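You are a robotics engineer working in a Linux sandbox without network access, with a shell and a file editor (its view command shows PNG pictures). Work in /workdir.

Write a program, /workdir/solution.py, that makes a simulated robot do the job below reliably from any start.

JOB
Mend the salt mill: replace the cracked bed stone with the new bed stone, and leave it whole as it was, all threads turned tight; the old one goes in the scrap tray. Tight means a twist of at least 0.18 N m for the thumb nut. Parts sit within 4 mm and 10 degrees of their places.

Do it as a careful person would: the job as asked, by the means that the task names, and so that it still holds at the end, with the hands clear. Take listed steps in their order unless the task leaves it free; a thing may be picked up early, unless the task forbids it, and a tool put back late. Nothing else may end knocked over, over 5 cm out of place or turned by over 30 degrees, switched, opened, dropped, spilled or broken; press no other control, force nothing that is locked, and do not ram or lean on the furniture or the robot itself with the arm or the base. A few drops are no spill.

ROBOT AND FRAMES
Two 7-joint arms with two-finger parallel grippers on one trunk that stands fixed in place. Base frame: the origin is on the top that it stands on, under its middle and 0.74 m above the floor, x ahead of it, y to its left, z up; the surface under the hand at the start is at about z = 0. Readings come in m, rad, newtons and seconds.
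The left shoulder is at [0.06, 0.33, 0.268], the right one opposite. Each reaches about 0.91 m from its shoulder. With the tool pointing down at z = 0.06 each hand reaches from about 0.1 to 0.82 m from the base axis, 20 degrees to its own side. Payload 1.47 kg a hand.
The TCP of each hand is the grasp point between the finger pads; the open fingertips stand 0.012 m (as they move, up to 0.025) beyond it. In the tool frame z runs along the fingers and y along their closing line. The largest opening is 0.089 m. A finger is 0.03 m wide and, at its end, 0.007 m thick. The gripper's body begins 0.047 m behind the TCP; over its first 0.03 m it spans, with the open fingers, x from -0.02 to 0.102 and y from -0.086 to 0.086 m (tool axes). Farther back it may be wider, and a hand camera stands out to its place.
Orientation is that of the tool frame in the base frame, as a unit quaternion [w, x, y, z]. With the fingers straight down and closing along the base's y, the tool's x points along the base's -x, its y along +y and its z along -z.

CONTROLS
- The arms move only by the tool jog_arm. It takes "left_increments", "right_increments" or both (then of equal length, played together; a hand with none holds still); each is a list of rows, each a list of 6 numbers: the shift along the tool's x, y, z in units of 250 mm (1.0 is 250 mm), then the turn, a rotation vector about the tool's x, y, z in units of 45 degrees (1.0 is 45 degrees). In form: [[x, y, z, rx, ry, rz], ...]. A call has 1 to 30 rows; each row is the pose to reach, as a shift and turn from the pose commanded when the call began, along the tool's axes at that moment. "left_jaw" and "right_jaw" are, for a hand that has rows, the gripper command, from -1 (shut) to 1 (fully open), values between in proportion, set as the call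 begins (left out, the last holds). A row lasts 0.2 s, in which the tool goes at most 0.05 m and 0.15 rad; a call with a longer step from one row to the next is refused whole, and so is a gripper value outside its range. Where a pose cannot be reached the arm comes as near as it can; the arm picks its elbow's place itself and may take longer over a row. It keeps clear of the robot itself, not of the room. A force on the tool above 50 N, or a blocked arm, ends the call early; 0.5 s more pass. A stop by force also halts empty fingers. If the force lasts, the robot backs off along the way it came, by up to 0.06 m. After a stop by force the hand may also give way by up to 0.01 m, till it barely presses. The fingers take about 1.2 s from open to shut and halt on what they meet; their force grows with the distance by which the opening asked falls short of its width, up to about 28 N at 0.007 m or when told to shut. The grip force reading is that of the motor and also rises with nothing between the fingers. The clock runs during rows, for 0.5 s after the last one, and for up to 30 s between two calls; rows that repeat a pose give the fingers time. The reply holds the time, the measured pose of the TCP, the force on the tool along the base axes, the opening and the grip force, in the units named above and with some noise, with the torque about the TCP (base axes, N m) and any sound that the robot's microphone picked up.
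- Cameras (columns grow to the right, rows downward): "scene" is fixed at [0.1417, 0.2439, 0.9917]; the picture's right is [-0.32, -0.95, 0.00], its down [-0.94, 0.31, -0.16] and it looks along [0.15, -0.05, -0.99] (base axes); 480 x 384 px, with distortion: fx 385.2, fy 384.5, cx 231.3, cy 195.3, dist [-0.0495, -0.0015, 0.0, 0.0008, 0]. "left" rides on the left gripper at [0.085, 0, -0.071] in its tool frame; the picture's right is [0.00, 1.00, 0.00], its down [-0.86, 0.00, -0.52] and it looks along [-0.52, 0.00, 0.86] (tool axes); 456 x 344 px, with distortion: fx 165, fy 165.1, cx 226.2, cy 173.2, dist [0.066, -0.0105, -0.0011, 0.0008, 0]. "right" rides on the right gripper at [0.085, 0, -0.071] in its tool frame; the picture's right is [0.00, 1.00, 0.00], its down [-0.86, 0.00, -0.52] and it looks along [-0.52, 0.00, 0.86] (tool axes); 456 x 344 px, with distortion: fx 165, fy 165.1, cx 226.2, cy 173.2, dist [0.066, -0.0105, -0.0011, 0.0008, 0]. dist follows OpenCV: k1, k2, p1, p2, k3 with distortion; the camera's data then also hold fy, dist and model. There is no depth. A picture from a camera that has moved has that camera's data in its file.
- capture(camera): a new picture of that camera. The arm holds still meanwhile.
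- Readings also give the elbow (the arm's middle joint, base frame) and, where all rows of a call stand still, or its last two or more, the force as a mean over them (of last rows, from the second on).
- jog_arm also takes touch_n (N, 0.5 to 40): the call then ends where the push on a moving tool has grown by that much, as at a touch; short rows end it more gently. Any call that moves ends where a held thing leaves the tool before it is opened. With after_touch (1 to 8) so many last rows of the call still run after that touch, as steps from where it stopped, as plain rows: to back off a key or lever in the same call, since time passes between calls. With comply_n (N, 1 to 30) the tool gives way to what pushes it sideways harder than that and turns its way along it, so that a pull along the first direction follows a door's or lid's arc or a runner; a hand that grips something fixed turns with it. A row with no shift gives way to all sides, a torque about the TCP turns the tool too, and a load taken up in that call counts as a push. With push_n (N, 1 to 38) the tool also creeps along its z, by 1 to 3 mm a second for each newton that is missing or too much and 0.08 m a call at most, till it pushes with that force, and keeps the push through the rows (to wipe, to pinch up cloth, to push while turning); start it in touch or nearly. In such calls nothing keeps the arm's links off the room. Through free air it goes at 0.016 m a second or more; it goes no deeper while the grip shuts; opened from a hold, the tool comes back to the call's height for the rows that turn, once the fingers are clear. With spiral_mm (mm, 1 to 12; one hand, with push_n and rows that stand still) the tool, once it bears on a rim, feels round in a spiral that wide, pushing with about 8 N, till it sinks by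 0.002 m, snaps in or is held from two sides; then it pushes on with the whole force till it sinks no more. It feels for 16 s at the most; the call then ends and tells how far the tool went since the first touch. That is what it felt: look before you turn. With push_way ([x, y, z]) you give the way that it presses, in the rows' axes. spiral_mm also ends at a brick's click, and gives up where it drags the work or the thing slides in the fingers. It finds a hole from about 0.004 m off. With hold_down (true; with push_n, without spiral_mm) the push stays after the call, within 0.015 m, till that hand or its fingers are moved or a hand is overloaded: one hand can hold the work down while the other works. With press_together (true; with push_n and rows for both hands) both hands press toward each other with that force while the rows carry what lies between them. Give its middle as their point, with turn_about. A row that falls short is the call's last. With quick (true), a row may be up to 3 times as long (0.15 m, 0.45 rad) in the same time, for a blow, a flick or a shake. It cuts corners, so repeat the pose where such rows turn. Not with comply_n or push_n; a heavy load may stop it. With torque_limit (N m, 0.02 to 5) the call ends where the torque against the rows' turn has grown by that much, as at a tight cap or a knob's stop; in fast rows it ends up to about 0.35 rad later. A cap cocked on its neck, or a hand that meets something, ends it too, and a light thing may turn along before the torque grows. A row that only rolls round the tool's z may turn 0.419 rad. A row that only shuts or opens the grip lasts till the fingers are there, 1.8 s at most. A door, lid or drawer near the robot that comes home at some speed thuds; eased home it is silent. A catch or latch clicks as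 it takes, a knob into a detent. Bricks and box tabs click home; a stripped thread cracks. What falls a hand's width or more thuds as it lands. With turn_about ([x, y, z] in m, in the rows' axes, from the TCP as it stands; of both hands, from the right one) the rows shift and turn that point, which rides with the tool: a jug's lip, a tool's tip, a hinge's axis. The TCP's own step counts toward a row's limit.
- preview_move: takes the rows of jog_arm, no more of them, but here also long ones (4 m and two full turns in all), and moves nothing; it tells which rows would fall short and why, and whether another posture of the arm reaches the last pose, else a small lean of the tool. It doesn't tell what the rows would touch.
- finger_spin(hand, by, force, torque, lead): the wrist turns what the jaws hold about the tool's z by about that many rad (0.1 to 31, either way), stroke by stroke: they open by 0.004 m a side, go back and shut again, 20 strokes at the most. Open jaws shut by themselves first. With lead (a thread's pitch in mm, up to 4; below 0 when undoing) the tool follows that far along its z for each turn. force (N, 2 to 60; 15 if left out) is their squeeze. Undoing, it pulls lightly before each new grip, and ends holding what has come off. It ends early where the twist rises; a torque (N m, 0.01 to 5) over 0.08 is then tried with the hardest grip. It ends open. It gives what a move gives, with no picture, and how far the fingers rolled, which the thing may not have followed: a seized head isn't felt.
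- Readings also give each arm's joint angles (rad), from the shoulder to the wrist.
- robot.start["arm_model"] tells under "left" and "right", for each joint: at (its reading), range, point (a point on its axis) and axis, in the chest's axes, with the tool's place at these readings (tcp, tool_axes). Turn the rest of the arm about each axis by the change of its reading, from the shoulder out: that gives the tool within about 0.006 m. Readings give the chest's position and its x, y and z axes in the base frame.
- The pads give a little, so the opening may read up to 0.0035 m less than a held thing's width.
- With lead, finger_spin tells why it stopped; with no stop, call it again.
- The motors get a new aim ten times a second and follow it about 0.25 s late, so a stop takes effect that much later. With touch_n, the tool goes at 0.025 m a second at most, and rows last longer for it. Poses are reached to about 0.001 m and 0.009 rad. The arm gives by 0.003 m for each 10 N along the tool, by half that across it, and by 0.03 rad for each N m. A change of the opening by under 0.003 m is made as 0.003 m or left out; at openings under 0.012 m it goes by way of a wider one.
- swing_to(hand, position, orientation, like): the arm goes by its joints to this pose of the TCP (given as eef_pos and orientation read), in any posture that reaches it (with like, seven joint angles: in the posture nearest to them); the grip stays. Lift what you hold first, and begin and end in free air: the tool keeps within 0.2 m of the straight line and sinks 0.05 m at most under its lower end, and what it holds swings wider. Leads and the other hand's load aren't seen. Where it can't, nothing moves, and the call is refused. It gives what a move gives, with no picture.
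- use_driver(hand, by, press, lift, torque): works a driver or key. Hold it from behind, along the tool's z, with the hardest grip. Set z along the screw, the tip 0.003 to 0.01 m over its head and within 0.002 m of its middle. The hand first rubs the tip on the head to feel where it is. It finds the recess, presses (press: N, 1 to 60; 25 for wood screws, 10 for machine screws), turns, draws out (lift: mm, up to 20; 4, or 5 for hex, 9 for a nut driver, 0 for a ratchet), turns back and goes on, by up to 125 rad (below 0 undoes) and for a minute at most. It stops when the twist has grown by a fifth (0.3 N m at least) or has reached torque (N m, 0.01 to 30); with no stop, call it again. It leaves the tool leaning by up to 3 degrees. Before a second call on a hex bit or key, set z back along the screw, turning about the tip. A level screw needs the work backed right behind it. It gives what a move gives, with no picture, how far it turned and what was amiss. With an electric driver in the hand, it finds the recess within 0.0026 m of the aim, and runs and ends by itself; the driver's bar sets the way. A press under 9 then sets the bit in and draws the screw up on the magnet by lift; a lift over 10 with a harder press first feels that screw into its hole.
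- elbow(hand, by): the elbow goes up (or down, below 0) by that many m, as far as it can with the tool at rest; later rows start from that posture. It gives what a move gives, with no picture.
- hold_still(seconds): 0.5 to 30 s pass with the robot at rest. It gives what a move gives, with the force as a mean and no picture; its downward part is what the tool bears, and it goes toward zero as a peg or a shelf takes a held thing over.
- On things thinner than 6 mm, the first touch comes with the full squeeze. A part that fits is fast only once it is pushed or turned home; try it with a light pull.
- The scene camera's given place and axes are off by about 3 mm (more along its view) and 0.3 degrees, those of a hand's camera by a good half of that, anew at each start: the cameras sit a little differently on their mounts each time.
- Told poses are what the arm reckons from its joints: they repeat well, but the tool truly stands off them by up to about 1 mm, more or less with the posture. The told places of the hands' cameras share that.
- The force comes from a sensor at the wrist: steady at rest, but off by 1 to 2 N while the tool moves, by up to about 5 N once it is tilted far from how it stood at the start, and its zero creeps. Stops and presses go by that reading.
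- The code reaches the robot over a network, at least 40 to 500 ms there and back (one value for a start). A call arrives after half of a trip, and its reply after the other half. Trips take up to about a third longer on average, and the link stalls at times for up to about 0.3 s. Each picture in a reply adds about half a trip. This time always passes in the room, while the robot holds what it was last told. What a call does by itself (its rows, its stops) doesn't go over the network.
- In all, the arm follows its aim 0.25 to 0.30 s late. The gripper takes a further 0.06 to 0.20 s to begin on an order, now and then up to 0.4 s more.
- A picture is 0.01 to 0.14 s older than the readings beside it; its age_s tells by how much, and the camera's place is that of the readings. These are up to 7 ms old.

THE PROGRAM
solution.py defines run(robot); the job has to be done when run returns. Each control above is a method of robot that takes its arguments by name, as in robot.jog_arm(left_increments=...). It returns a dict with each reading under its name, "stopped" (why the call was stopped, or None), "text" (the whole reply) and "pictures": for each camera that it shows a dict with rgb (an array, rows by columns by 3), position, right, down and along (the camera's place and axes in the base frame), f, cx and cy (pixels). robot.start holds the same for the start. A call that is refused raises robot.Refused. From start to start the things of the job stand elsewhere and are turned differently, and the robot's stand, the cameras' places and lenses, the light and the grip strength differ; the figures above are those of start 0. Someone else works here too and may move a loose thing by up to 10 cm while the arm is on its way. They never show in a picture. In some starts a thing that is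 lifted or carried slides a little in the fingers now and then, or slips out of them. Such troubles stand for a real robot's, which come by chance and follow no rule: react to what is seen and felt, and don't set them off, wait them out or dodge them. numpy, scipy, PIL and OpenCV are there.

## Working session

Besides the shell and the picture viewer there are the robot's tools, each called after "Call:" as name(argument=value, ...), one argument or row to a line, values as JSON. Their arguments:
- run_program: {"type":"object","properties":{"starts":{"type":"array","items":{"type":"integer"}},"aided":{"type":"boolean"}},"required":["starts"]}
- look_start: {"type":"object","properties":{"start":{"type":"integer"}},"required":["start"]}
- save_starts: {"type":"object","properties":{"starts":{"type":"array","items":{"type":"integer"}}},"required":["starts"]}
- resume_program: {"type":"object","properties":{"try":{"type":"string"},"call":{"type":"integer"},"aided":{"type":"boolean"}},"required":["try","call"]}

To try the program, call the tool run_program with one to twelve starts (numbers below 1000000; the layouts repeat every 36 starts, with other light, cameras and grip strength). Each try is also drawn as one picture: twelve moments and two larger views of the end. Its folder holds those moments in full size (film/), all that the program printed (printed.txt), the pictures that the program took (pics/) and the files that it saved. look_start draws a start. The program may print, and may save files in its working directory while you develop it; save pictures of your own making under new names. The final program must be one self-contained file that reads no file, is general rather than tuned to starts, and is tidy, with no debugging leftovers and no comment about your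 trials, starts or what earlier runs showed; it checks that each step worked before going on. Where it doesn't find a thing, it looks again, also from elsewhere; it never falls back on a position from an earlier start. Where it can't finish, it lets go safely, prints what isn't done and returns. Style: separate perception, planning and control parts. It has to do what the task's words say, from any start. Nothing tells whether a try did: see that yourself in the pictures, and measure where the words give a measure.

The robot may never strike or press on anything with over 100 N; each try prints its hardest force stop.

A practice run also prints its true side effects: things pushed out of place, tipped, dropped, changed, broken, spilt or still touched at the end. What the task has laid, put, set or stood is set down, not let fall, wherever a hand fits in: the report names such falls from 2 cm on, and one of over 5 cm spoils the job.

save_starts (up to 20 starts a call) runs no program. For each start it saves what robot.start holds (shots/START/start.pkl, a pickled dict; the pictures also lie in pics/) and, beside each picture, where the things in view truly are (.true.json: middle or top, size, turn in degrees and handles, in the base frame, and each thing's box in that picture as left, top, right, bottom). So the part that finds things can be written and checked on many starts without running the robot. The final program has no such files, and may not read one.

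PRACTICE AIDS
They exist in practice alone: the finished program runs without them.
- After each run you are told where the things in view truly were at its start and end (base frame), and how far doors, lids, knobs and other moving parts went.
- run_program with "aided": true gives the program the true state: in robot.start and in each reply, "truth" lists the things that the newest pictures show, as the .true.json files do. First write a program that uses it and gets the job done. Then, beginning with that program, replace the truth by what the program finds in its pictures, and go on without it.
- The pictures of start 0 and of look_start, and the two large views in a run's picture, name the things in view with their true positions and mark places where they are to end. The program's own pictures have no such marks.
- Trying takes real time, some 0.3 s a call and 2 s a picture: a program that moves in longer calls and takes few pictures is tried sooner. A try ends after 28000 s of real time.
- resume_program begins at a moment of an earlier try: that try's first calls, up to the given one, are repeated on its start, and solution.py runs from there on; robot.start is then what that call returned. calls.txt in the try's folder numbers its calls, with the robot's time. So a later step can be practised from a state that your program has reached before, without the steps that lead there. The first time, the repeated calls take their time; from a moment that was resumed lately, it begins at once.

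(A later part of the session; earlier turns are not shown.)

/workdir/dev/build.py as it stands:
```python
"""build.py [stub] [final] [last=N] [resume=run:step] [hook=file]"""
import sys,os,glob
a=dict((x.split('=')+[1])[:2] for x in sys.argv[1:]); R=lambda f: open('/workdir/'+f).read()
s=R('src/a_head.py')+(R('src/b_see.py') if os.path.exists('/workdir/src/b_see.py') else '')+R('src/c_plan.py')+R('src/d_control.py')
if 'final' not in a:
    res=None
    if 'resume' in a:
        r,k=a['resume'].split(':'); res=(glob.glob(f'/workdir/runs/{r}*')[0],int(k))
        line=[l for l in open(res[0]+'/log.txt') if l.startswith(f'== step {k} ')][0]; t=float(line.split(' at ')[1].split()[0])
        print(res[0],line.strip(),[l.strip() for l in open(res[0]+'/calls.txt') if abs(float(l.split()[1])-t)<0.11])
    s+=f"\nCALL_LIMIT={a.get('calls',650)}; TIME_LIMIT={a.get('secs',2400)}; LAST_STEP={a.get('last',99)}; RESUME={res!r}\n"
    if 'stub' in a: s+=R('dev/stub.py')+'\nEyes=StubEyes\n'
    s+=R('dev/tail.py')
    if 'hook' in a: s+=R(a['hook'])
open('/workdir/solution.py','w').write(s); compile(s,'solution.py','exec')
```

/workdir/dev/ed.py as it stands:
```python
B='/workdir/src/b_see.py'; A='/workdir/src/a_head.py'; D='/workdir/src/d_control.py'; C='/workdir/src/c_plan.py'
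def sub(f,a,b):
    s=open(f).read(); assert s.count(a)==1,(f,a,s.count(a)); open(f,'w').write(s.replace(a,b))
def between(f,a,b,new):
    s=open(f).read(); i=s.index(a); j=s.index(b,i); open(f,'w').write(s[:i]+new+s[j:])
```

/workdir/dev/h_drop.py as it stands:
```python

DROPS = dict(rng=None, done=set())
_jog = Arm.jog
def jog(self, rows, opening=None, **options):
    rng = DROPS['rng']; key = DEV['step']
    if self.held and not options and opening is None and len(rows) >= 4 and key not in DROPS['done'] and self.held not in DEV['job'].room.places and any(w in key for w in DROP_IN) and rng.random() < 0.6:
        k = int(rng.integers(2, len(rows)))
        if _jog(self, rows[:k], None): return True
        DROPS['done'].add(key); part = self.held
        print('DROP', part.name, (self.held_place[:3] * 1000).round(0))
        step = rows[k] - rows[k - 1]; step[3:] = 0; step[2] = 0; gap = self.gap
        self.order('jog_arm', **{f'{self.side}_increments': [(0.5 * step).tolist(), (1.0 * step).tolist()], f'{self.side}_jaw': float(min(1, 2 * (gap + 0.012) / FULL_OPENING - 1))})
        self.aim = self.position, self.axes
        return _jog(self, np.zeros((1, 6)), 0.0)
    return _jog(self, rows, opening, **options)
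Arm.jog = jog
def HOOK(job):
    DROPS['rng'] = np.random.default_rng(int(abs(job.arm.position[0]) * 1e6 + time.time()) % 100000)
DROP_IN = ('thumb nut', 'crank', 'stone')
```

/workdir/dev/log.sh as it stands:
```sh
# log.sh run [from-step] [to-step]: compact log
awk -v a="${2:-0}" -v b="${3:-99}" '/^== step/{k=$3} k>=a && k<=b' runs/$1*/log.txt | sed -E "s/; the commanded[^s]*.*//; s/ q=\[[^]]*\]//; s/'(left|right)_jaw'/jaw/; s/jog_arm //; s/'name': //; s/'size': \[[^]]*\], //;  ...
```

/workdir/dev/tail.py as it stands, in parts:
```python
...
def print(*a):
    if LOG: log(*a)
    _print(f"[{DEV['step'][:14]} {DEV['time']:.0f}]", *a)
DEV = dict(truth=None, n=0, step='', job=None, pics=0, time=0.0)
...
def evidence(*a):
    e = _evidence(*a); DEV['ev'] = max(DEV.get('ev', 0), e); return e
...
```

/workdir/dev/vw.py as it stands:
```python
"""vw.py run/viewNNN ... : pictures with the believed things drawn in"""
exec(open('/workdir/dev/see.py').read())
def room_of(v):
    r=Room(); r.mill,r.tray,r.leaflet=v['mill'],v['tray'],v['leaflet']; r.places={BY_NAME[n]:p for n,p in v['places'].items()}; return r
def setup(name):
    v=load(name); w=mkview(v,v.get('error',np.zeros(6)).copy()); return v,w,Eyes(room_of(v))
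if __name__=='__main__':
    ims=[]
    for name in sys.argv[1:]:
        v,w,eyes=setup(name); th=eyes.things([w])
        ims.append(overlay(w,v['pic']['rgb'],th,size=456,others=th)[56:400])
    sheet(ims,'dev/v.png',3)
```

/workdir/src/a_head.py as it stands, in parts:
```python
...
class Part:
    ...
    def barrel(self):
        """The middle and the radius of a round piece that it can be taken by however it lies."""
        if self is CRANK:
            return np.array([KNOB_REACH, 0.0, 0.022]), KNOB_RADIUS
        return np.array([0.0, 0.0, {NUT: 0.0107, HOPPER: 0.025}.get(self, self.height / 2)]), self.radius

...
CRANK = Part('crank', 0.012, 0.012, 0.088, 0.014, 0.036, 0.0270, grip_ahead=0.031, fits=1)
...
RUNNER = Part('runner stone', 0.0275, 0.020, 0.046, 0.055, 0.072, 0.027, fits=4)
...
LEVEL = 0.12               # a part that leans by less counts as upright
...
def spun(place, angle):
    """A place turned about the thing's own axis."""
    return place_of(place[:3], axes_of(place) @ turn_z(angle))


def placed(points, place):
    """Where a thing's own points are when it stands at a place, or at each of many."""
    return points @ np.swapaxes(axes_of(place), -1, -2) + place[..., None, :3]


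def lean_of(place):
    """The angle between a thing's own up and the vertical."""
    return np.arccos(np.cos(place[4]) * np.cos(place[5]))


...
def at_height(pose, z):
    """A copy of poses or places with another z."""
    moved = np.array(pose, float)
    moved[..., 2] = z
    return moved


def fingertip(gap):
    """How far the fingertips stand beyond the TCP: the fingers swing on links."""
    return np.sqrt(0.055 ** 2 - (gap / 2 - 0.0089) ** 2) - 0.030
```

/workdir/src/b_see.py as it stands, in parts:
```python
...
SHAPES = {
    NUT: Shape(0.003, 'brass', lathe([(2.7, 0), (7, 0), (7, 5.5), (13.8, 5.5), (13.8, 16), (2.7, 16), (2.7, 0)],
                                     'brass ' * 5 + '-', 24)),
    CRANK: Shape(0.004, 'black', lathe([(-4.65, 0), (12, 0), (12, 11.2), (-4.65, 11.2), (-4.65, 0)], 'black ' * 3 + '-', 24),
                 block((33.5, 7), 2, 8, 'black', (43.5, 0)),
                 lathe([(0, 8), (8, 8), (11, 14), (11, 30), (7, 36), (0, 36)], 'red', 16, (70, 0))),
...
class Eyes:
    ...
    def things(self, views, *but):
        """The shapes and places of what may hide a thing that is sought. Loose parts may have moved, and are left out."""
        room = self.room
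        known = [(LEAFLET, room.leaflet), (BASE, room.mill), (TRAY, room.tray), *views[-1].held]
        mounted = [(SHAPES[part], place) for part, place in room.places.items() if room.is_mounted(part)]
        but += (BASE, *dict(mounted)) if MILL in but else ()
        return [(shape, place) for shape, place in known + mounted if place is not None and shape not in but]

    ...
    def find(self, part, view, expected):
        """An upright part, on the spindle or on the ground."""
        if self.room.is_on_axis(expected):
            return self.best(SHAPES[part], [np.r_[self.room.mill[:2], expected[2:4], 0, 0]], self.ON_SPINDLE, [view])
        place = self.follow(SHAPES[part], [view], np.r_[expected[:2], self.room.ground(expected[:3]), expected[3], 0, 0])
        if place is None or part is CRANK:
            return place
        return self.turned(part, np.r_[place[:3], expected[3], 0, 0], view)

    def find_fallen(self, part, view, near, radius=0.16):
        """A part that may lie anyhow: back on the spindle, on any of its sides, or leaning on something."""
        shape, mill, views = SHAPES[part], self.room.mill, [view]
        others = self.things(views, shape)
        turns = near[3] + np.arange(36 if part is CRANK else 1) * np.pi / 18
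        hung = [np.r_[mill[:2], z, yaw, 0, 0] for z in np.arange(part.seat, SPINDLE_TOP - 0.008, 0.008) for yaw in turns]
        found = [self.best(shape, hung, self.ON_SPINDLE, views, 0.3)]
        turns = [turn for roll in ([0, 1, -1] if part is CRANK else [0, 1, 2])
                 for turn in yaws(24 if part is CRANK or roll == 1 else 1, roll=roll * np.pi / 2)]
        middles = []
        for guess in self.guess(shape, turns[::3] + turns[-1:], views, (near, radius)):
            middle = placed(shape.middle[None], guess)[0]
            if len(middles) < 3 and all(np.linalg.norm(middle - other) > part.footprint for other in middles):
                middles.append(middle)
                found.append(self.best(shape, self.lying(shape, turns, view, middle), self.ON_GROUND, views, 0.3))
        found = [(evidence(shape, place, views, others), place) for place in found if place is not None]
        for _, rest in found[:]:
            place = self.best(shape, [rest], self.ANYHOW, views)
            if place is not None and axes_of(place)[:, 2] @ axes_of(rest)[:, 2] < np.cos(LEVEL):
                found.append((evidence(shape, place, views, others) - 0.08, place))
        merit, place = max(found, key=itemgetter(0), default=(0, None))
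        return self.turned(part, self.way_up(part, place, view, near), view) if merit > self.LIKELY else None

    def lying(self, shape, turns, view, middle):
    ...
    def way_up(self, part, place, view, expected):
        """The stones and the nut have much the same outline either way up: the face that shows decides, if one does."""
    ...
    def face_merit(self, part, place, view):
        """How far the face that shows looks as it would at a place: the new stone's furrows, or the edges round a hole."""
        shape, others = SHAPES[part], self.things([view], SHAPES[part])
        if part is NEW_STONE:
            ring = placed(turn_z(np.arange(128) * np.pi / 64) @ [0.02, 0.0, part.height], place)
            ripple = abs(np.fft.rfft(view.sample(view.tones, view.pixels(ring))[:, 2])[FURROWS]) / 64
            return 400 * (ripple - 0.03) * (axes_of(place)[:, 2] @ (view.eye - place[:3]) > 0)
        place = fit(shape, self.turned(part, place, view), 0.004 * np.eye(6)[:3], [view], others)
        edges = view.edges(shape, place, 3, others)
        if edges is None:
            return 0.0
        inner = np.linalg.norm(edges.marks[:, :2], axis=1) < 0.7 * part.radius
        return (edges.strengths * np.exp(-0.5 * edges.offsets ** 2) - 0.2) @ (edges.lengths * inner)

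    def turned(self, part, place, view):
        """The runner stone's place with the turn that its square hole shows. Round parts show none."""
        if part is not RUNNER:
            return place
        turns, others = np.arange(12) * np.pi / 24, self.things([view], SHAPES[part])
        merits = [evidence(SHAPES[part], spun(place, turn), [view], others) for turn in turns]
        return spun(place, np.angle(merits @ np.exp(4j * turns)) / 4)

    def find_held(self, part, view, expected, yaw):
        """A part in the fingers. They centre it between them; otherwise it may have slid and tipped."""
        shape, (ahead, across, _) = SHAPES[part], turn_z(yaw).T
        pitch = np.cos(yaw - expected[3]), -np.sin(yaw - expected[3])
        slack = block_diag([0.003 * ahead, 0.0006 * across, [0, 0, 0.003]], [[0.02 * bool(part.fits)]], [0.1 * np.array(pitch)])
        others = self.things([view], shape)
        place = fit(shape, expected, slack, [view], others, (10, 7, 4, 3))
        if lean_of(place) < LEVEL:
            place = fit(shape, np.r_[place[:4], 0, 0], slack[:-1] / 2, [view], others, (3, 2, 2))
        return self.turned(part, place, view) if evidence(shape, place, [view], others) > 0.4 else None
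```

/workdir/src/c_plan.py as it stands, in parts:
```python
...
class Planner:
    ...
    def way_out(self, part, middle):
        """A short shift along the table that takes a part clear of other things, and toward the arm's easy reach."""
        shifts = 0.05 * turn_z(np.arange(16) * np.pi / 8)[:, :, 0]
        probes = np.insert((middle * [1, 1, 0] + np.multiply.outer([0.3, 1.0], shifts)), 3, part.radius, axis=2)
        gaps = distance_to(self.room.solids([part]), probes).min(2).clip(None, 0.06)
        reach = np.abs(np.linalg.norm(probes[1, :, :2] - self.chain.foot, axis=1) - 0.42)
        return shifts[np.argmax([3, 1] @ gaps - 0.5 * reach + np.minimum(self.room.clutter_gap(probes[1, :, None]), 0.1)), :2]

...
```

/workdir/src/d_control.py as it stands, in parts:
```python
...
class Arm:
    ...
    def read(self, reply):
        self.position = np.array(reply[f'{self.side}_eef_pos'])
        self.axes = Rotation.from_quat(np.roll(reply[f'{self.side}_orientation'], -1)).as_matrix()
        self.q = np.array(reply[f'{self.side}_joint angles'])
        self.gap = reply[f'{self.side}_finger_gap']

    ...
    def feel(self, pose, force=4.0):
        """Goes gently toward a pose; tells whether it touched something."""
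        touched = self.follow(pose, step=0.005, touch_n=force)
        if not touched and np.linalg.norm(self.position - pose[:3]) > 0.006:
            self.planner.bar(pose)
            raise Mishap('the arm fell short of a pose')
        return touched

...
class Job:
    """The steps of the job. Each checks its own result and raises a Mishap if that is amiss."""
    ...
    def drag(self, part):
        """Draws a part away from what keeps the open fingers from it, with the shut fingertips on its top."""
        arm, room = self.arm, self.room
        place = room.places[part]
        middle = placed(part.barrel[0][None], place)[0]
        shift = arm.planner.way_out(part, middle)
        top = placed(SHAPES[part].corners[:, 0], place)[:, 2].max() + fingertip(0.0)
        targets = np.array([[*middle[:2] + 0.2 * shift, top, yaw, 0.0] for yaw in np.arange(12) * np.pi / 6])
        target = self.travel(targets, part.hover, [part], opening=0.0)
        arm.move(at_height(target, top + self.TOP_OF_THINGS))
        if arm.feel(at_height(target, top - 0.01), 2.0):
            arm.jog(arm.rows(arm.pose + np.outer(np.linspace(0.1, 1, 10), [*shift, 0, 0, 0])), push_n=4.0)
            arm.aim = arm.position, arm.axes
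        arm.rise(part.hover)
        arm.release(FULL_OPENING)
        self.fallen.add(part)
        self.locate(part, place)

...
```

View /workdir/dev/v.png

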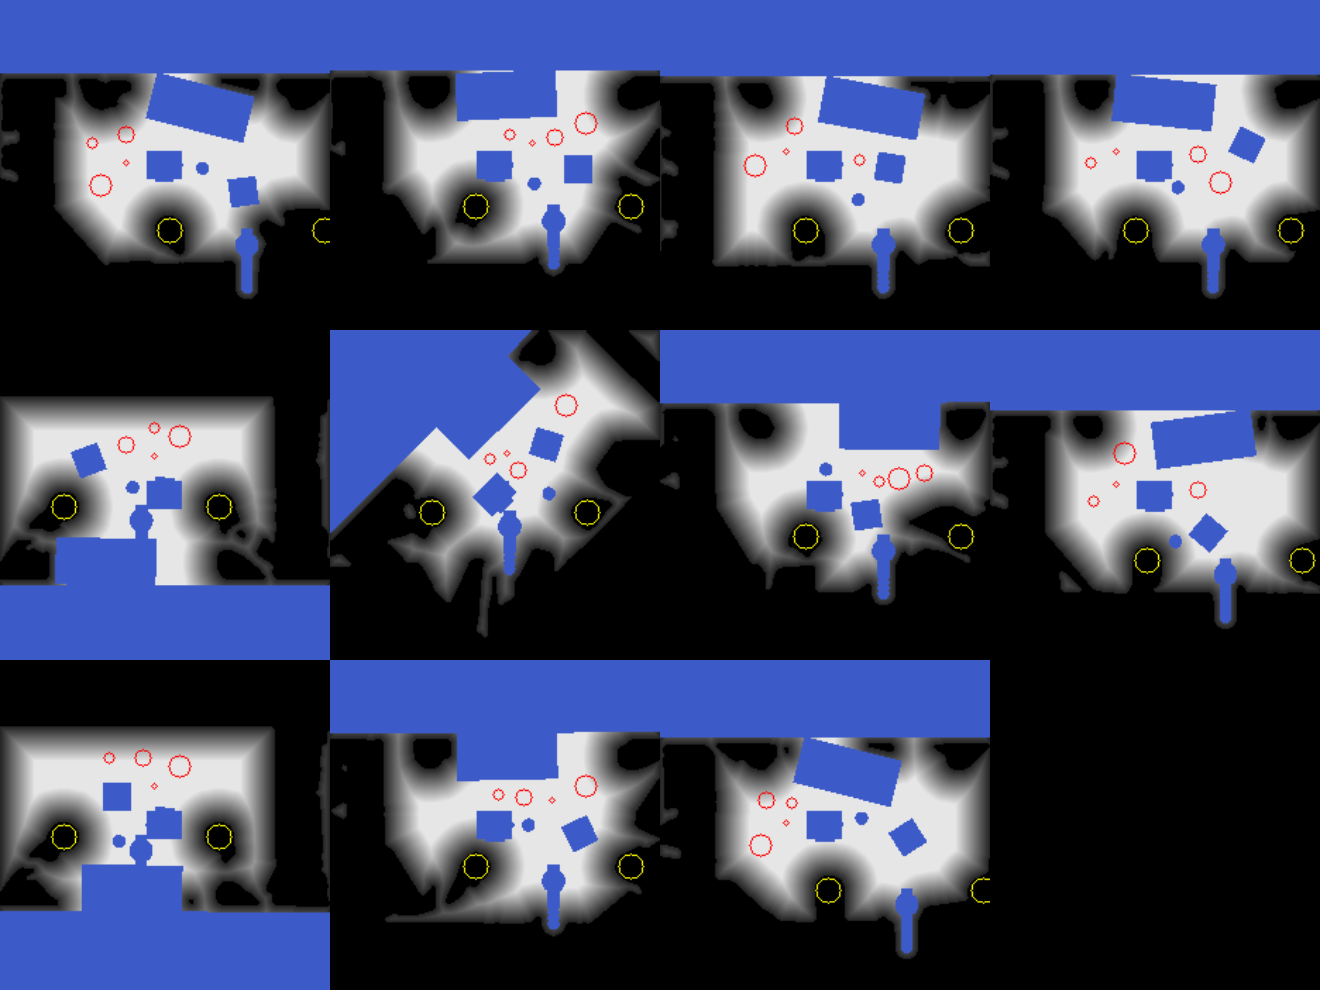

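```bash
cd /workdir; cat > dev/h_drag.py <<'E'

_close_in = Job.close_in
DRAGGED = set()
def close_in(self, part):
    if part not in DRAGGED and DEV['step'].startswith(('fit', 'screw')):
        DRAGGED.add(part); was = self.room.places[part].copy(); way = self.arm.planner.way_out(part, was[:3])
        self.drag(part); now = self.room.places[part]
        print('DRAG', part.name, (way * 1000).round(0), ((now - was)[:3] * 1000).round(0), np.degrees(lean_of(now)).round(0))
    return _close_in(self, part)
Job.close_in = close_in
E
cat dev/h_drop.py dev/h_drag.py | sed "s/^DROP_IN = .*/DROP_IN = ('crank', 'screw')/; s/rng.random() < 0.6/rng.random() < 0.9/" > /tmp/h.py; cp /tmp/h.py dev/h_tmp.py; python3 dev/build.py hook=dev/h_tmp.py calls=1500 secs=3000
```

```text
(no output)
```

Call:
run_program(
  starts=[5,7],
  aided=true,
)

```text
start 5: the program ran to its end; ended at 905 s after 457 calls; force stops 0; side effects: none; picture: runs/038_start5/film.png
truly, at the start (base frame, m): new bed stone middle [0.192, 0.111, 0.01], turned 15.0 degrees; runner stone middle [0.34, 0.25, 0.056], turned -90.0 degrees; wooden hopper middle [0.34, 0.25, 0.057], turned -90.0 degrees; mill crank middle [0.34, 0.215, 0.106], turned -90.0 degrees; thumb nut middle [0.34, 0.25, 0.108], turned -90.0 degrees; scrap top [0.334, -0.03, 0.004], turned -97.0 degrees; leaflet middle [0.581, 0.049, 0.133], turned -103.0 degrees; scrap tray middle [0.334, -0.03, 0.01], turned -97.0 degrees; salt crock middle [0.62, 0.52, 0.059], turned -90.0 degrees
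truly, at the end (base frame, m): runner stone middle [0.34, 0.25, 0.056], turned 180.0 degrees; wooden hopper middle [0.341, 0.25, 0.057], turned 129.0 degrees; mill crank middle [0.34, 0.215, 0.105], turned -90.0 degrees; thumb nut middle [0.34, 0.25, 0.107], turned -70.0 degrees; cracked bed stone middle [0.334, -0.03, 0.014], turned -112.0 degrees; scrap top [0.334, -0.03, 0.004], turned -97.0 degrees; leaflet middle [0.581, 0.049, 0.133], turned -103.0 degrees; scrap tray middle [0.334, -0.03, 0.01], turned -97.0 degrees
[take the crank 172] DROP crank [339. 249. 119.]
[take the crank 177] Mishap: the crank left the fingers.
[fit the new be 316] DRAG new bed stone [ -0. -50.] [  2. -45.   0.] 0.0
[fit the runner 371] DRAG runner stone [50.  0.] [45. -1.  0.] 0.0
[fit the hopper 429] DRAG hopper [-35. -35.] [ 8. 13.  0.] 0.0
[fit the crank 487] DRAG crank [46. 19.] [1. 9. 0.] 0.0
[fit the crank 516] DROP crank [370. 507. 140.]
[fit the crank 522] Mishap: the crank left the fingers.
[screw the thum 663] DRAG thumb nut [46. 19.] [51. 20.  0.] 0.0
[screw the thum 686] DROP thumb nut [405. 336. 138.]
[screw the thum 692] Mishap: the thumb nut left the fingers.
[take the hand  905] DONE at 904.9 s, real 989 s, cpu 136 s, calls 457

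start 7: the program ran to its end; ended at 723 s after 397 calls; force stops 0; side effects: none; picture: runs/038_start7/film.png
truly, at the start (base frame, m): new bed stone middle [0.178, -0.047, 0.01], turned -81.0 degrees; runner stone middle [0.29, 0.25, 0.056], turned -90.0 degrees; wooden hopper middle [0.29, 0.25, 0.057], turned -90.0 degrees; mill crank middle [0.29, 0.215, 0.106], turned -90.0 degrees; thumb nut middle [0.29, 0.25, 0.108], turned -90.0 degrees; scrap top [0.314, -0.053, 0.004], turned -95.0 degrees; leaflet middle [0.549, -0.008, 0.133], turned -104.0 degrees; scrap tray middle [0.314, -0.053, 0.01], turned -95.0 degrees; salt crock middle [0.57, 0.52, 0.059], turned -90.0 degrees
truly, at the end (base frame, m): runner stone middle [0.29, 0.25, 0.056], turned 179.0 degrees; wooden hopper middle [0.289, 0.25, 0.057], turned 118.0 degrees; mill crank middle [0.29, 0.215, 0.105], turned -90.0 degrees; thumb nut middle [0.29, 0.25, 0.107], turned -2.0 degrees; cracked bed stone middle [0.314, -0.053, 0.014], turned 99.0 degrees; scrap top [0.314, -0.053, 0.004], turned -95.0 degrees; scrap tray middle [0.314, -0.053, 0.01], turned -95.0 degrees; leaflet middle [0.549, -0.008, 0.133], turned -104.0 degrees
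[take the crank 138] DROP crank [289. 249. 120.]
[take the crank 142] Mishap: the crank left the fingers.
[fit the new be 274] DRAG new bed stone [-35.  35.] [-32.  36.   0.] 0.0
[fit the new be 303] Mishap: the new bed stone left the fingers.
[fit the runner 357] DRAG runner stone [ -0. -50.] [  2. -43.   0.] 0.0
[fit the hopper 410] DRAG hopper [-35.  35.] [-33.  38.   0.] 0.0
[fit the crank 462] DRAG crank [-35. -35.] [ 2. -0.  0.] 0.0
[fit the crank 496] DROP crank [254. 107.  84.]
[fit the crank 500] Mishap: the crank left the fingers.
[screw the thum 567] DRAG thumb nut [-50.   0.] [-50.   1.   0.] 0.0
[screw the thum 584] DROP thumb nut [320.  92.  55.]
[screw the thum 588] Mishap: the thumb nut left the fingers.
[take the hand  723] DONE at 723.3 s, real 811 s, cpu 111 s, calls 397
```

```bash
cd /workdir; python3 - <<'E'
exec(open('/workdir/dev/ed.py').read())
sub(D,"""        middle = placed(part.barrel[0][None], place)[0]
        shift""","""        middle = placed(SHAPES[part].middle[None], place)[0]
        shift""")
sub(D,"if arm.feel(at_height(target, top - 0.01), 2.0):","if arm.feel(at_height(target, max(top - 0.035, 0.003 + fingertip(0.0))), 2.0):")
sub(B,"""        return self.turned(part, self.way_up(part, place, view, near), view) if merit > self.LIKELY else None
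""","""        return self.turned(part, self.way_up(part, place, view, near), view, near[3]) if merit > self.LIKELY else None
""")
sub(B,"""        if place is None or part is CRANK:
            return place
        return self.turned(part, np.r_[place[:3], expected[3], 0, 0], view)
""","""        return None if place is None else self.turned(part, place, view, expected[3])
""")
between(B,"    def turned(","    def find_held(",'''    def turned(self, part, place, view, yaw):
        """A round part that stands upright is taken to have kept its yaw, as far as the runner's square hole allows."""
        if part is not CRANK and lean_of(place) < LEVEL:
            place = spun(place, yaw - place[3])
        if part is not RUNNER:
            return place
        turns, others = np.arange(12) * np.pi / 24, self.things([view], SHAPES[part])
        merits = [evidence(SHAPES[part], spun(place, turn), [view], others) for turn in turns]
        return spun(place, np.angle(merits @ np.exp(4j * turns)) / 4)

''')
sub(B,"self.turned(part, place, view), 0.004","self.turned(part, place, view, place[3]), 0.004")
sub(B,"return self.turned(part, place, view) if evidence","return self.turned(part, place, view, place[3]) if evidence")
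E
bash dev/log.sh 038_start5 9 9 | head -14 | cut -c1-200; bash dev/log.sh 038_start7 7 7 | sed -n '/left the tool/,+1p' | cut -c1-200;  sed "s/^DROP_IN = .*/DROP_IN = ('hopper',)/; s/rng.random() < 0.6/rng.random() < 0.7/" dev/h_drop.py > dev/h_tmp.py; python3 dev/build.py hook=dev/h_tmp.py calls=1500 secs=3000 last=10
```

```text
== step 9 fit the hopper at 411.4 s, real 440 s, cpu 49 s, calls 215
   415.6 l n=9 {jaw: -1.0} p=[0.4945, 0.3691, 0.1755] yaw=90 F=[0.8, -0.5, 0.1] Tz=-0.01 g=0.0
   417.4 l n=1  p=[0.4943, 0.3687, 0.155] yaw=90 F=[0.4, -0.4, 0.6] Tz=-0.01 g=0.0
   421.5 l n=16 {'touch_n': 2.0} p=[0.4942, 0.3686, 0.0855] yaw=90 F=[0.0, -0.6, 1.6] Tz=-0.01 g=0.0 row 16 (left hand): TOUCH
   424.4 l n=10 {'push_n': 4.0} p=[0.4596, 0.3331, 0.0824] yaw=90 F=[0.8, -0.9, 0.9] Tz=-0.01 g=0.0
   426.1 l n=3  p=[0.4587, 0.3332, 0.1764] yaw=90 F=[0.6, -0.5, 0.3] Tz=-0.01 g=0.0
   428.6 l n=1 {jaw: 1.0} p=[0.4589, 0.3332, 0.1761] yaw=90 F=[0.5, -0.4, 0.4] Tz=-0.02 g=0.0888
        view 27
      find_fallen hopper -> [508.7, 389.1, 0.0, -3.7, 0.0, 0.0] ev 0.79 1.9s
DRAG hopper [-35. -35.] [ 8. 13.  0.] 0.0
   436.6 l n=19 {jaw: 1.0} p=[0.5088, 0.3897, 0.1758] yaw=-124 F=[0.8, -0.5, 0.3] Tz=-0.02 g=0.0888
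        view 28
      find_fallen hopper -> [508.3, 388.6, 0.0, 2.8, 0.0, 0.0] ev 0.78 2.3s
   441.1 l n=2  p=[0.5085, 0.3885, 0.1176] yaw=-124 F=[0.4, -0.5, 0.4] Tz=-0.02 g=0.0888
   301.1 r n=5  p=[0.1478, -0.0155, 0.1459] yaw=-32 F=[0.5, -1.8, 0.5] Tz=-0.1 g=0.0228 row 5 (right hand): the held thing left the tool
   303.0 r n=1 {jaw: 0.62} p=[0.1479, -0.0154, 0.1459] yaw=-32 F=[0.7, -1.3, 0.5] Tz=-0.06 g=0.0725
```

Call:
run_program(
  starts=[8,10,11,13],
  aided=true,
)

```text
start 8: the program ran to its end; ended at 203 s after 133 calls; force stops 0; side effects: none; picture: runs/039_start8/film.png
truly, at the start (base frame, m): new bed stone middle [0.164, 0.149, 0.01], turned 104.0 degrees; runner stone middle [0.417, 0.219, 0.056], turned -135.0 degrees; wooden hopper middle [0.417, 0.219, 0.057], turned -135.0 degrees; mill crank middle [0.393, 0.195, 0.106], turned -135.0 degrees; thumb nut middle [0.417, 0.219, 0.108], turned -135.0 degrees; scrap top [0.316, 0.115, 0.004], turned 137.0 degrees; leaflet middle [0.547, -0.026, 0.133], turned -149.0 degrees; scrap tray middle [0.316, 0.115, 0.01], turned 137.0 degrees
truly, at the end (base frame, m): new bed stone middle [0.164, 0.149, 0.01], turned 104.0 degrees; runner stone middle [0.417, 0.219, 0.056], turned -135.0 degrees; wooden hopper middle [0.417, 0.219, 0.057], turned -135.0 degrees; mill crank middle [0.392, 0.194, 0.105], turned -134.0 degrees; thumb nut middle [0.413, 0.408, 0.008], turned -24.0 degrees; scrap top [0.316, 0.115, 0.004], turned 137.0 degrees; leaflet middle [0.547, -0.026, 0.133], turned -149.0 degrees; herb crock middle [0.212, -0.382, 0.059], turned -135.0 degrees; scrap tray middle [0.316, 0.115, 0.01], turned 137.0 degrees; salt crock middle [0.806, 0.212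, 0.059], turned -135.0 degrees
[take the crank 146] Mishap: the fingers did not close on the crank.
[take the crank 155] Mishap: the fingers did not close on the crank.
[take the crank 164] Mishap: the fingers did not close on the crank.
[take the crank 172] Mishap: the fingers did not close on the crank.
[take the crank 181] Mishap: the fingers did not close on the crank.
[take the crank 190] Mishap: the fingers did not close on the crank.
[take the crank 199] Mishap: the fingers did not close on the crank.
[take the crank 203] Not done: take the crank off

start 10: the program ran to its end; ended at 341 s after 213 calls; force stops 0; side effects: none; picture: runs/039_start10/film.png
truly, at the start (base frame, m): new bed stone middle [0.178, 0.114, 0.01], turned -85.0 degrees; runner stone middle [0.417, 0.219, 0.056], turned -135.0 degrees; wooden hopper middle [0.417, 0.219, 0.057], turned -135.0 degrees; mill crank middle [0.393, 0.195, 0.106], turned -135.0 degrees; thumb nut middle [0.417, 0.219, 0.108], turned -135.0 degrees; scrap top [0.315, 0.043, 0.004], turned 156.0 degrees; scrap tray middle [0.315, 0.043, 0.01], turned 156.0 degrees; leaflet middle [0.559, -0.036, 0.133], turned -141.0 degrees
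truly, at the end (base frame, m): runner stone middle [0.416, 0.219, 0.056], turned -134.0 degrees; wooden hopper middle [0.418, 0.219, 0.057], turned -135.0 degrees; mill crank middle [0.378, 0.444, 0.018], turned -134.0 degrees; thumb nut middle [0.497, 0.369, 0.008], turned -86.0 degrees; cracked bed stone middle [0.315, 0.043, 0.014], turned 171.0 degrees; scrap top [0.315, 0.043, 0.004], turned 156.0 degrees; scrap tray middle [0.315, 0.043, 0.01], turned 156.0 degrees; leaflet middle [0.559, -0.036, 0.133], turned -141.0 degrees; salt crock middle [0.806, 0.212, 0.059], turned -135.0 degrees
[take the hoppe 157] DROP hopper [416. 219.  60.]
[take the hoppe 163] Mishap: the hopper left the fingers.

start 11: the program ran to its end; ended at 446 s after 264 calls; force stops 0; side effects: none; picture: runs/039_start11/film.png
truly, at the start (base frame, m): new bed stone middle [0.168, -0.262, 0.01], turned 1.0 degrees; wooden hopper middle [0.134, 0.064, 0.057], turned -45.0 degrees; mill crank middle [0.159, 0.039, 0.106], turned -45.0 degrees; thumb nut middle [0.134, 0.064, 0.108], turned -45.0 degrees; scrap top [0.266, -0.096, 0.004], turned 27.0 degrees; leaflet middle [0.463, 0.109, 0.133], turned -40.0 degrees; scrap tray middle [0.266, -0.096, 0.01], turned 27.0 degrees
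truly, at the end (base frame, m): runner stone middle [0.134, 0.064, 0.056], turned -44.0 degrees; wooden hopper middle [0.135, 0.064, 0.057], turned -35.0 degrees; mill crank middle [0.395, -0.251, 0.018], turned -105.0 degrees; thumb nut middle [0.43, -0.108, 0.008], turned 4.0 degrees; cracked bed stone middle [0.267, -0.097, 0.014], turned -93.0 degrees; scrap top [0.266, -0.096, 0.004], turned 27.0 degrees; scrap tray middle [0.266, -0.096, 0.01], turned 27.0 degrees; leaflet middle [0.463, 0.109, 0.133], turned -40.0 degrees; salt crock middle [0.141, 0.453, 0.059], turned -45.0 degrees
[take the hoppe 184] Mishap: the hopper left the fingers.
[take the runne 235] Mishap: the runner stone left the fingers.
[take the runne 258] Mishap: the runner stone left the fingers.
[fit the hopper 405] DROP hopper [371. -19. 127.]
[fit the hopper 410] Mishap: the hopper left the fingers.

start 13: the program ran to its end; ended at 453 s after 266 calls; force stops 0; side effects: none; picture: runs/039_start13/film.png
truly, at the start (base frame, m): new bed stone middle [0.255, 0.176, 0.01], turned -27.0 degrees; runner stone middle [0.29, 0.3, 0.056], turned -90.0 degrees; wooden hopper middle [0.29, 0.3, 0.057], turned -90.0 degrees; mill crank middle [0.29, 0.265, 0.106], turned -90.0 degrees; thumb nut middle [0.29, 0.3, 0.108], turned -90.0 degrees; scrap top [0.191, -0.038, 0.004], turned -103.0 degrees; leaflet middle [0.514, 0.137, 0.133], turned -94.0 degrees; scrap tray middle [0.191, -0.038, 0.01], turned -103.0 degrees; salt crock middle [0.57, 0.57, 0.059], turned -90.0 degrees
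truly, at the end (base frame, m): new bed stone middle [0.29, 0.3, 0.036], turned -21.0 degrees; runner stone middle [0.291, 0.3, 0.056], turned -90.0 degrees; wooden hopper middle [0.29, 0.3, 0.057], turned -85.0 degrees; mill crank middle [0.466, -0.26, 0.018], turned -34.0 degrees; thumb nut middle [0.322, 0.067, 0.008], turned -45.0 degrees; cracked bed stone middle [0.19, -0.038, 0.014], turned -44.0 degrees; scrap top [0.191, -0.038, 0.004], turned -103.0 degrees; leaflet middle [0.514, 0.137, 0.133], turned -94.0 degrees; scrap tray middle [0.191, -0.038, 0.01], turned -103.0 degrees; salt crock middle [0.57, 0.57, 0.059], turned -90.0 degrees
[take the crank 149] Mishap: the crank left the fingers.
[take the crank 184] Mishap: the crank left the fingers.
[take the hoppe 244] DROP hopper [317. -72. 125.]
[take the hoppe 249] Mishap: the hopper left the fingers.
[fit the hopper 411] DROP hopper [ 321. -112.   76.]
[fit the hopper 417] Mishap: the hopper left the fingers.
```

```bash
cd /workdir; bash dev/log.sh 039_start8 3 3 | head -18 | cut -c1-200; for r in 11 13; do grep -B3 "left the tool" runs/039_start$r/log.txt | sed 's/q=\[.*\]//' | cut -c1-150; done
```

```text
== step 3 take the crank off at 131.7 s, real 159 s, cpu 18 s, calls 74
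   136.4 l n=19 {jaw: -0.19} p=[0.4362, 0.3269, 0.247] yaw=-179 F=[0.1, 0.2, -0.2] Tz=0.01 g=0.0365
   140.6 l n=18 {jaw: -0.19} p=[0.4396, 0.2415, 0.1667] yaw=45 F=[0.0, 0.2, -0.1] Tz=0.01 g=0.0365
   141.6 l n=1  p=[0.4389, 0.2418, 0.1448] yaw=45 F=[0.1, 0.3, -0.2] Tz=0.0 g=0.0365
   143.4 l n=6 {'touch_n': 5.0} p=[0.4394, 0.2422, 0.1151] yaw=45 F=[0.0, 0.1, 0.0] Tz=0.01 g=0.0365
   144.9 l n=1 {jaw: -1.0} p=[0.4395, 0.2421, 0.1152] yaw=45 F=[0.1, 0.0, -0.1] Tz=0.01 g=0.0
   146.3 l n=1 {jaw: -0.19} p=[0.4392, 0.2421, 0.1149] yaw=45 F=[0.1, 0.2, -0.2] Tz=0.01 g=0.0361
Mishap: the fingers did not close on the crank.
   148.2 l n=6  p=[0.4389, 0.2421, 0.1675] yaw=45 F=[0.1, 0.2, -0.4] Tz=0.01 g=0.0361
   149.2 l n=1 {jaw: -0.19} p=[0.4388, 0.2421, 0.1671] yaw=45 F=[0.2, 0.1, -0.6] Tz=0.01 g=0.0361
   150.1 l n=1  p=[0.4391, 0.242, 0.1449] yaw=45 F=[-0.2, 0.1, -0.5] Tz=0.01 g=0.0361
   152.0 l n=6 {'touch_n': 5.0} p=[0.4387, 0.242, 0.1147] yaw=45 F=[0.2, 0.4, -0.1] Tz=0.01 g=0.0361
   153.4 l n=1 {jaw: -1.0} p=[0.4388, 0.2419, 0.1147] yaw=45 F=[0.2, 0.4, -0.2] Tz=0.01 g=0.0
   154.9 l n=1 {jaw: -0.19} p=[0.4388, 0.2419, 0.1146] yaw=45 F=[0.0, 0.5, -0.2] Tz=0.01 g=0.0361
Mishap: the fingers did not close on the crank.
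   156.7 l n=6  p=[0.4397, 0.2423, 0.1675] yaw=45 F=[-0.2, 0.3, -0.4] Tz=0.01 g=0.0361
   157.8 l n=1 {jaw: -0.19} p=[0.4397, 0.2422, 0.1672] yaw=45 F=[0.1, 0.3, -0.4] Tz=0.01 g=0.0361
   158.8 l n=1  p=[0.4391, 0.2424, 0.1447] yaw=45 F=[0.0, 0.3, -0.6] Tz=0.02 g=0.0361
   173.9 jog_arm r n=1  p=[0.1341, 0.0631, 0.1415] yaw=-135 F=[0.2, -0.3, 0.0] Tz=0.0 g=0.0884 
   177.4 jog_arm r n=14 {'touch_n': 5.0} p=[0.1342, 0.0633, 0.0745] yaw=-135 F=[0.3, -0.3, 0.0] Tz=0.0 g=0.0884 
   179.6 jog_arm r n=1 {'right_jaw': -1.0} p=[0.1342, 0.0632, 0.0747] yaw=-135 F=[0.3, -0.6, 0.4] Tz=0.0 g=0.0768 
   182.3 jog_arm r n=9  p=[0.1335, 0.0629, 0.1642] yaw=-135 F=[0.2, -0.2, -0.1] Tz=0.0 g=0.0064  row 9 (right hand): the held thing left the tool
--
   223.1 jog_arm r n=14 {'touch_n': 5.0} p=[0.1348, 0.0641, 0.0729] yaw=-135 F=[0.2, -0.3, 0.0] Tz=0.0 g=0.0724 
   225.3 jog_arm r n=1 {'right_jaw': -1.0} p=[0.1348, 0.0642, 0.0732] yaw=-135 F=[0.1, -0.7, 0.8] Tz=0.0 g=0.0552 
   227.7 jog_arm r n=8  p=[0.1338, 0.0642, 0.167] yaw=-135 F=[0.2, -0.1, -1.3] Tz=-0.01 g=0.0552 
   233.1 jog_arm r n=16  p=[0.3939, -0.4103, 0.1677] yaw=105 F=[0.1, -0.3, -0.1] Tz=-0.01 g=0.0104  heard: thud row 16 (right hand): the held thing le
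--
   249.9 jog_arm r n=1  p=[0.3884, -0.401, 0.0569] yaw=107 F=[0.3, -0.3, -0.1] Tz=-0.01 g=0.072 
   252.1 jog_arm r n=7 {'touch_n': 5.0} p=[0.3889, -0.401, 0.0271] yaw=107 F=[0.0, -0.3, -0.2] Tz=0.0 g=0.072 
   253.9 jog_arm r n=1 {'right_jaw': -1.0} p=[0.3884, -0.401, 0.0275] yaw=107 F=[0.1, -0.2, 0.1] Tz=-0.01 g=0.0552 
   255.8 jog_arm r n=5  p=[0.3883, -0.4006, 0.1385] yaw=107 F=[-0.1, -0.2, -0.2] Tz=-0.02 g=0.0  row 5 (right hand): the held thing left the tool
   140.8 jog_arm r n=6 {'touch_n': 5.0} p=[0.2901, 0.2691, 0.1148] yaw=-90 F=[0.0, -0.5, 0.0] Tz=-0.01 g=0.0355 
   142.3 jog_arm r n=1 {'right_jaw': -1.0} p=[0.2901, 0.269, 0.1149] yaw=-90 F=[-0.2, -0.5, -0.2] Tz=0.0 g=0.0139 
   144.0 jog_arm r n=5  p=[0.2902, 0.2685, 0.1674] yaw=-90 F=[0.1, -0.3, -1.0] Tz=0.0 g=0.0139 
   147.8 jog_arm r n=11  p=[0.3775, -0.1945, 0.1656] yaw=-30 F=[0.1, 0.1, 0.4] Tz=0.0 g=0.0  heard: thud row 11 (right hand): the held thing left the 
--
      find_held crank -> [349.3, -186.3, 139.7, -17.8, 0.0, 0.0] ev 0.78 0.0s
      is_bare -> True ev 0.00 0.0s
   180.8 jog_arm r n=2  p=[0.3781, -0.1954, 0.0974] yaw=-18 F=[-0.3, 0.0, -1.0] Tz=-0.01 g=0.0139 
   182.6 jog_arm r n=16 {'touch_n': 3.0} p=[0.3784, -0.1957, 0.0667] yaw=-18 F=[0.1, 0.0, -0.2] Tz=0.0 g=0.0  row 7 (right hand): the held thing left 
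```

```bash
cd /workdir; export OMP_NUM_THREADS=1; bash dev/log.sh 039_start8 0 1 | cut -c1-160; python3 dev/vw.py 039_start8/view00{1,2,3,4,5,6}
```

```text
== step 0 find the things at 0.0 s, real 0 s, cpu 1 s, calls 0
      seek -> [496.9, 53.9, 0.0, 302.1, 0.0, 0.0] ev 0.89 4.9s
      seek -> [417.4, 220.9, 0.0, 225.3, 0.0, 0.0] ev 0.79 1.7s
      seek -> [317.5, 116.8, 0.0, 46.9, 0.0, 0.0] ev 0.77 1.9s
      seek -> None ev 0.24 1.5s
    14.4 l n=17  p=[0.3811, 0.4054, 0.4591] yaw=-119 F=[0.0, 0.1, -0.4] Tz=0.0 g=0.0889
    18.2 l n=16  p=[0.381, 0.406, 0.3799] yaw=120 F=[0.2, 0.2, -0.1] Tz=0.0 g=0.0889
        view 1
      seek -> [164.7, 150.1, 0.0, 271.4, 0.0, 0.0] ev 0.88 1.6s
== step 1 measure the mill at 18.2 s, real 35 s, cpu 13 s, calls 5
    25.5 r n=15  p=[0.2555, -0.3692, 0.3996] yaw=-60 F=[0.2, 0.2, 0.0] Tz=0.0 g=0.0889
    28.0 l n=7 {jaw: 1.0} p=[0.4173, 0.2204, 0.1671] yaw=75 F=[-0.1, 0.1, 0.1] Tz=0.0 g=0.0889
        view 2
      seek -> [416.2, 219.9, 0.0, 45.2, 0.0, 0.0] ev 0.65 0.3s
    29.9 l n=1  p=[0.416, 0.2203, 0.1673] yaw=75 F=[0.1, 0.1, -0.3] Tz=0.0 g=0.0889
        view 3
    31.0 l n=1  p=[0.4165, 0.2202, 0.1452] yaw=75 F=[-0.2, 0.3, -0.5] Tz=0.0 g=0.0889
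    33.6 l n=10  p=[0.416, 0.2194, 0.1454] yaw=-56 F=[-0.1, 0.2, -0.2] Tz=0.0 g=0.0889
        view 4
    35.3 l n=4  p=[0.4163, 0.2197, 0.1454] yaw=-147 F=[0.0, 0.0, -0.2] Tz=0.0 g=0.0889
        view 5
    36.9 l n=4  p=[0.4162, 0.2197, 0.1454] yaw=123 F=[0.0, 0.4, -0.4] Tz=0.0 g=0.0889
        view 6
    38.5 l n=4  p=[0.4159, 0.2197, 0.1458] yaw=33 F=[0.1, 0.2, 0.0] Tz=0.0 g=0.0889
        view 7
      calibrate -> True ev 0.69 0.2s
```

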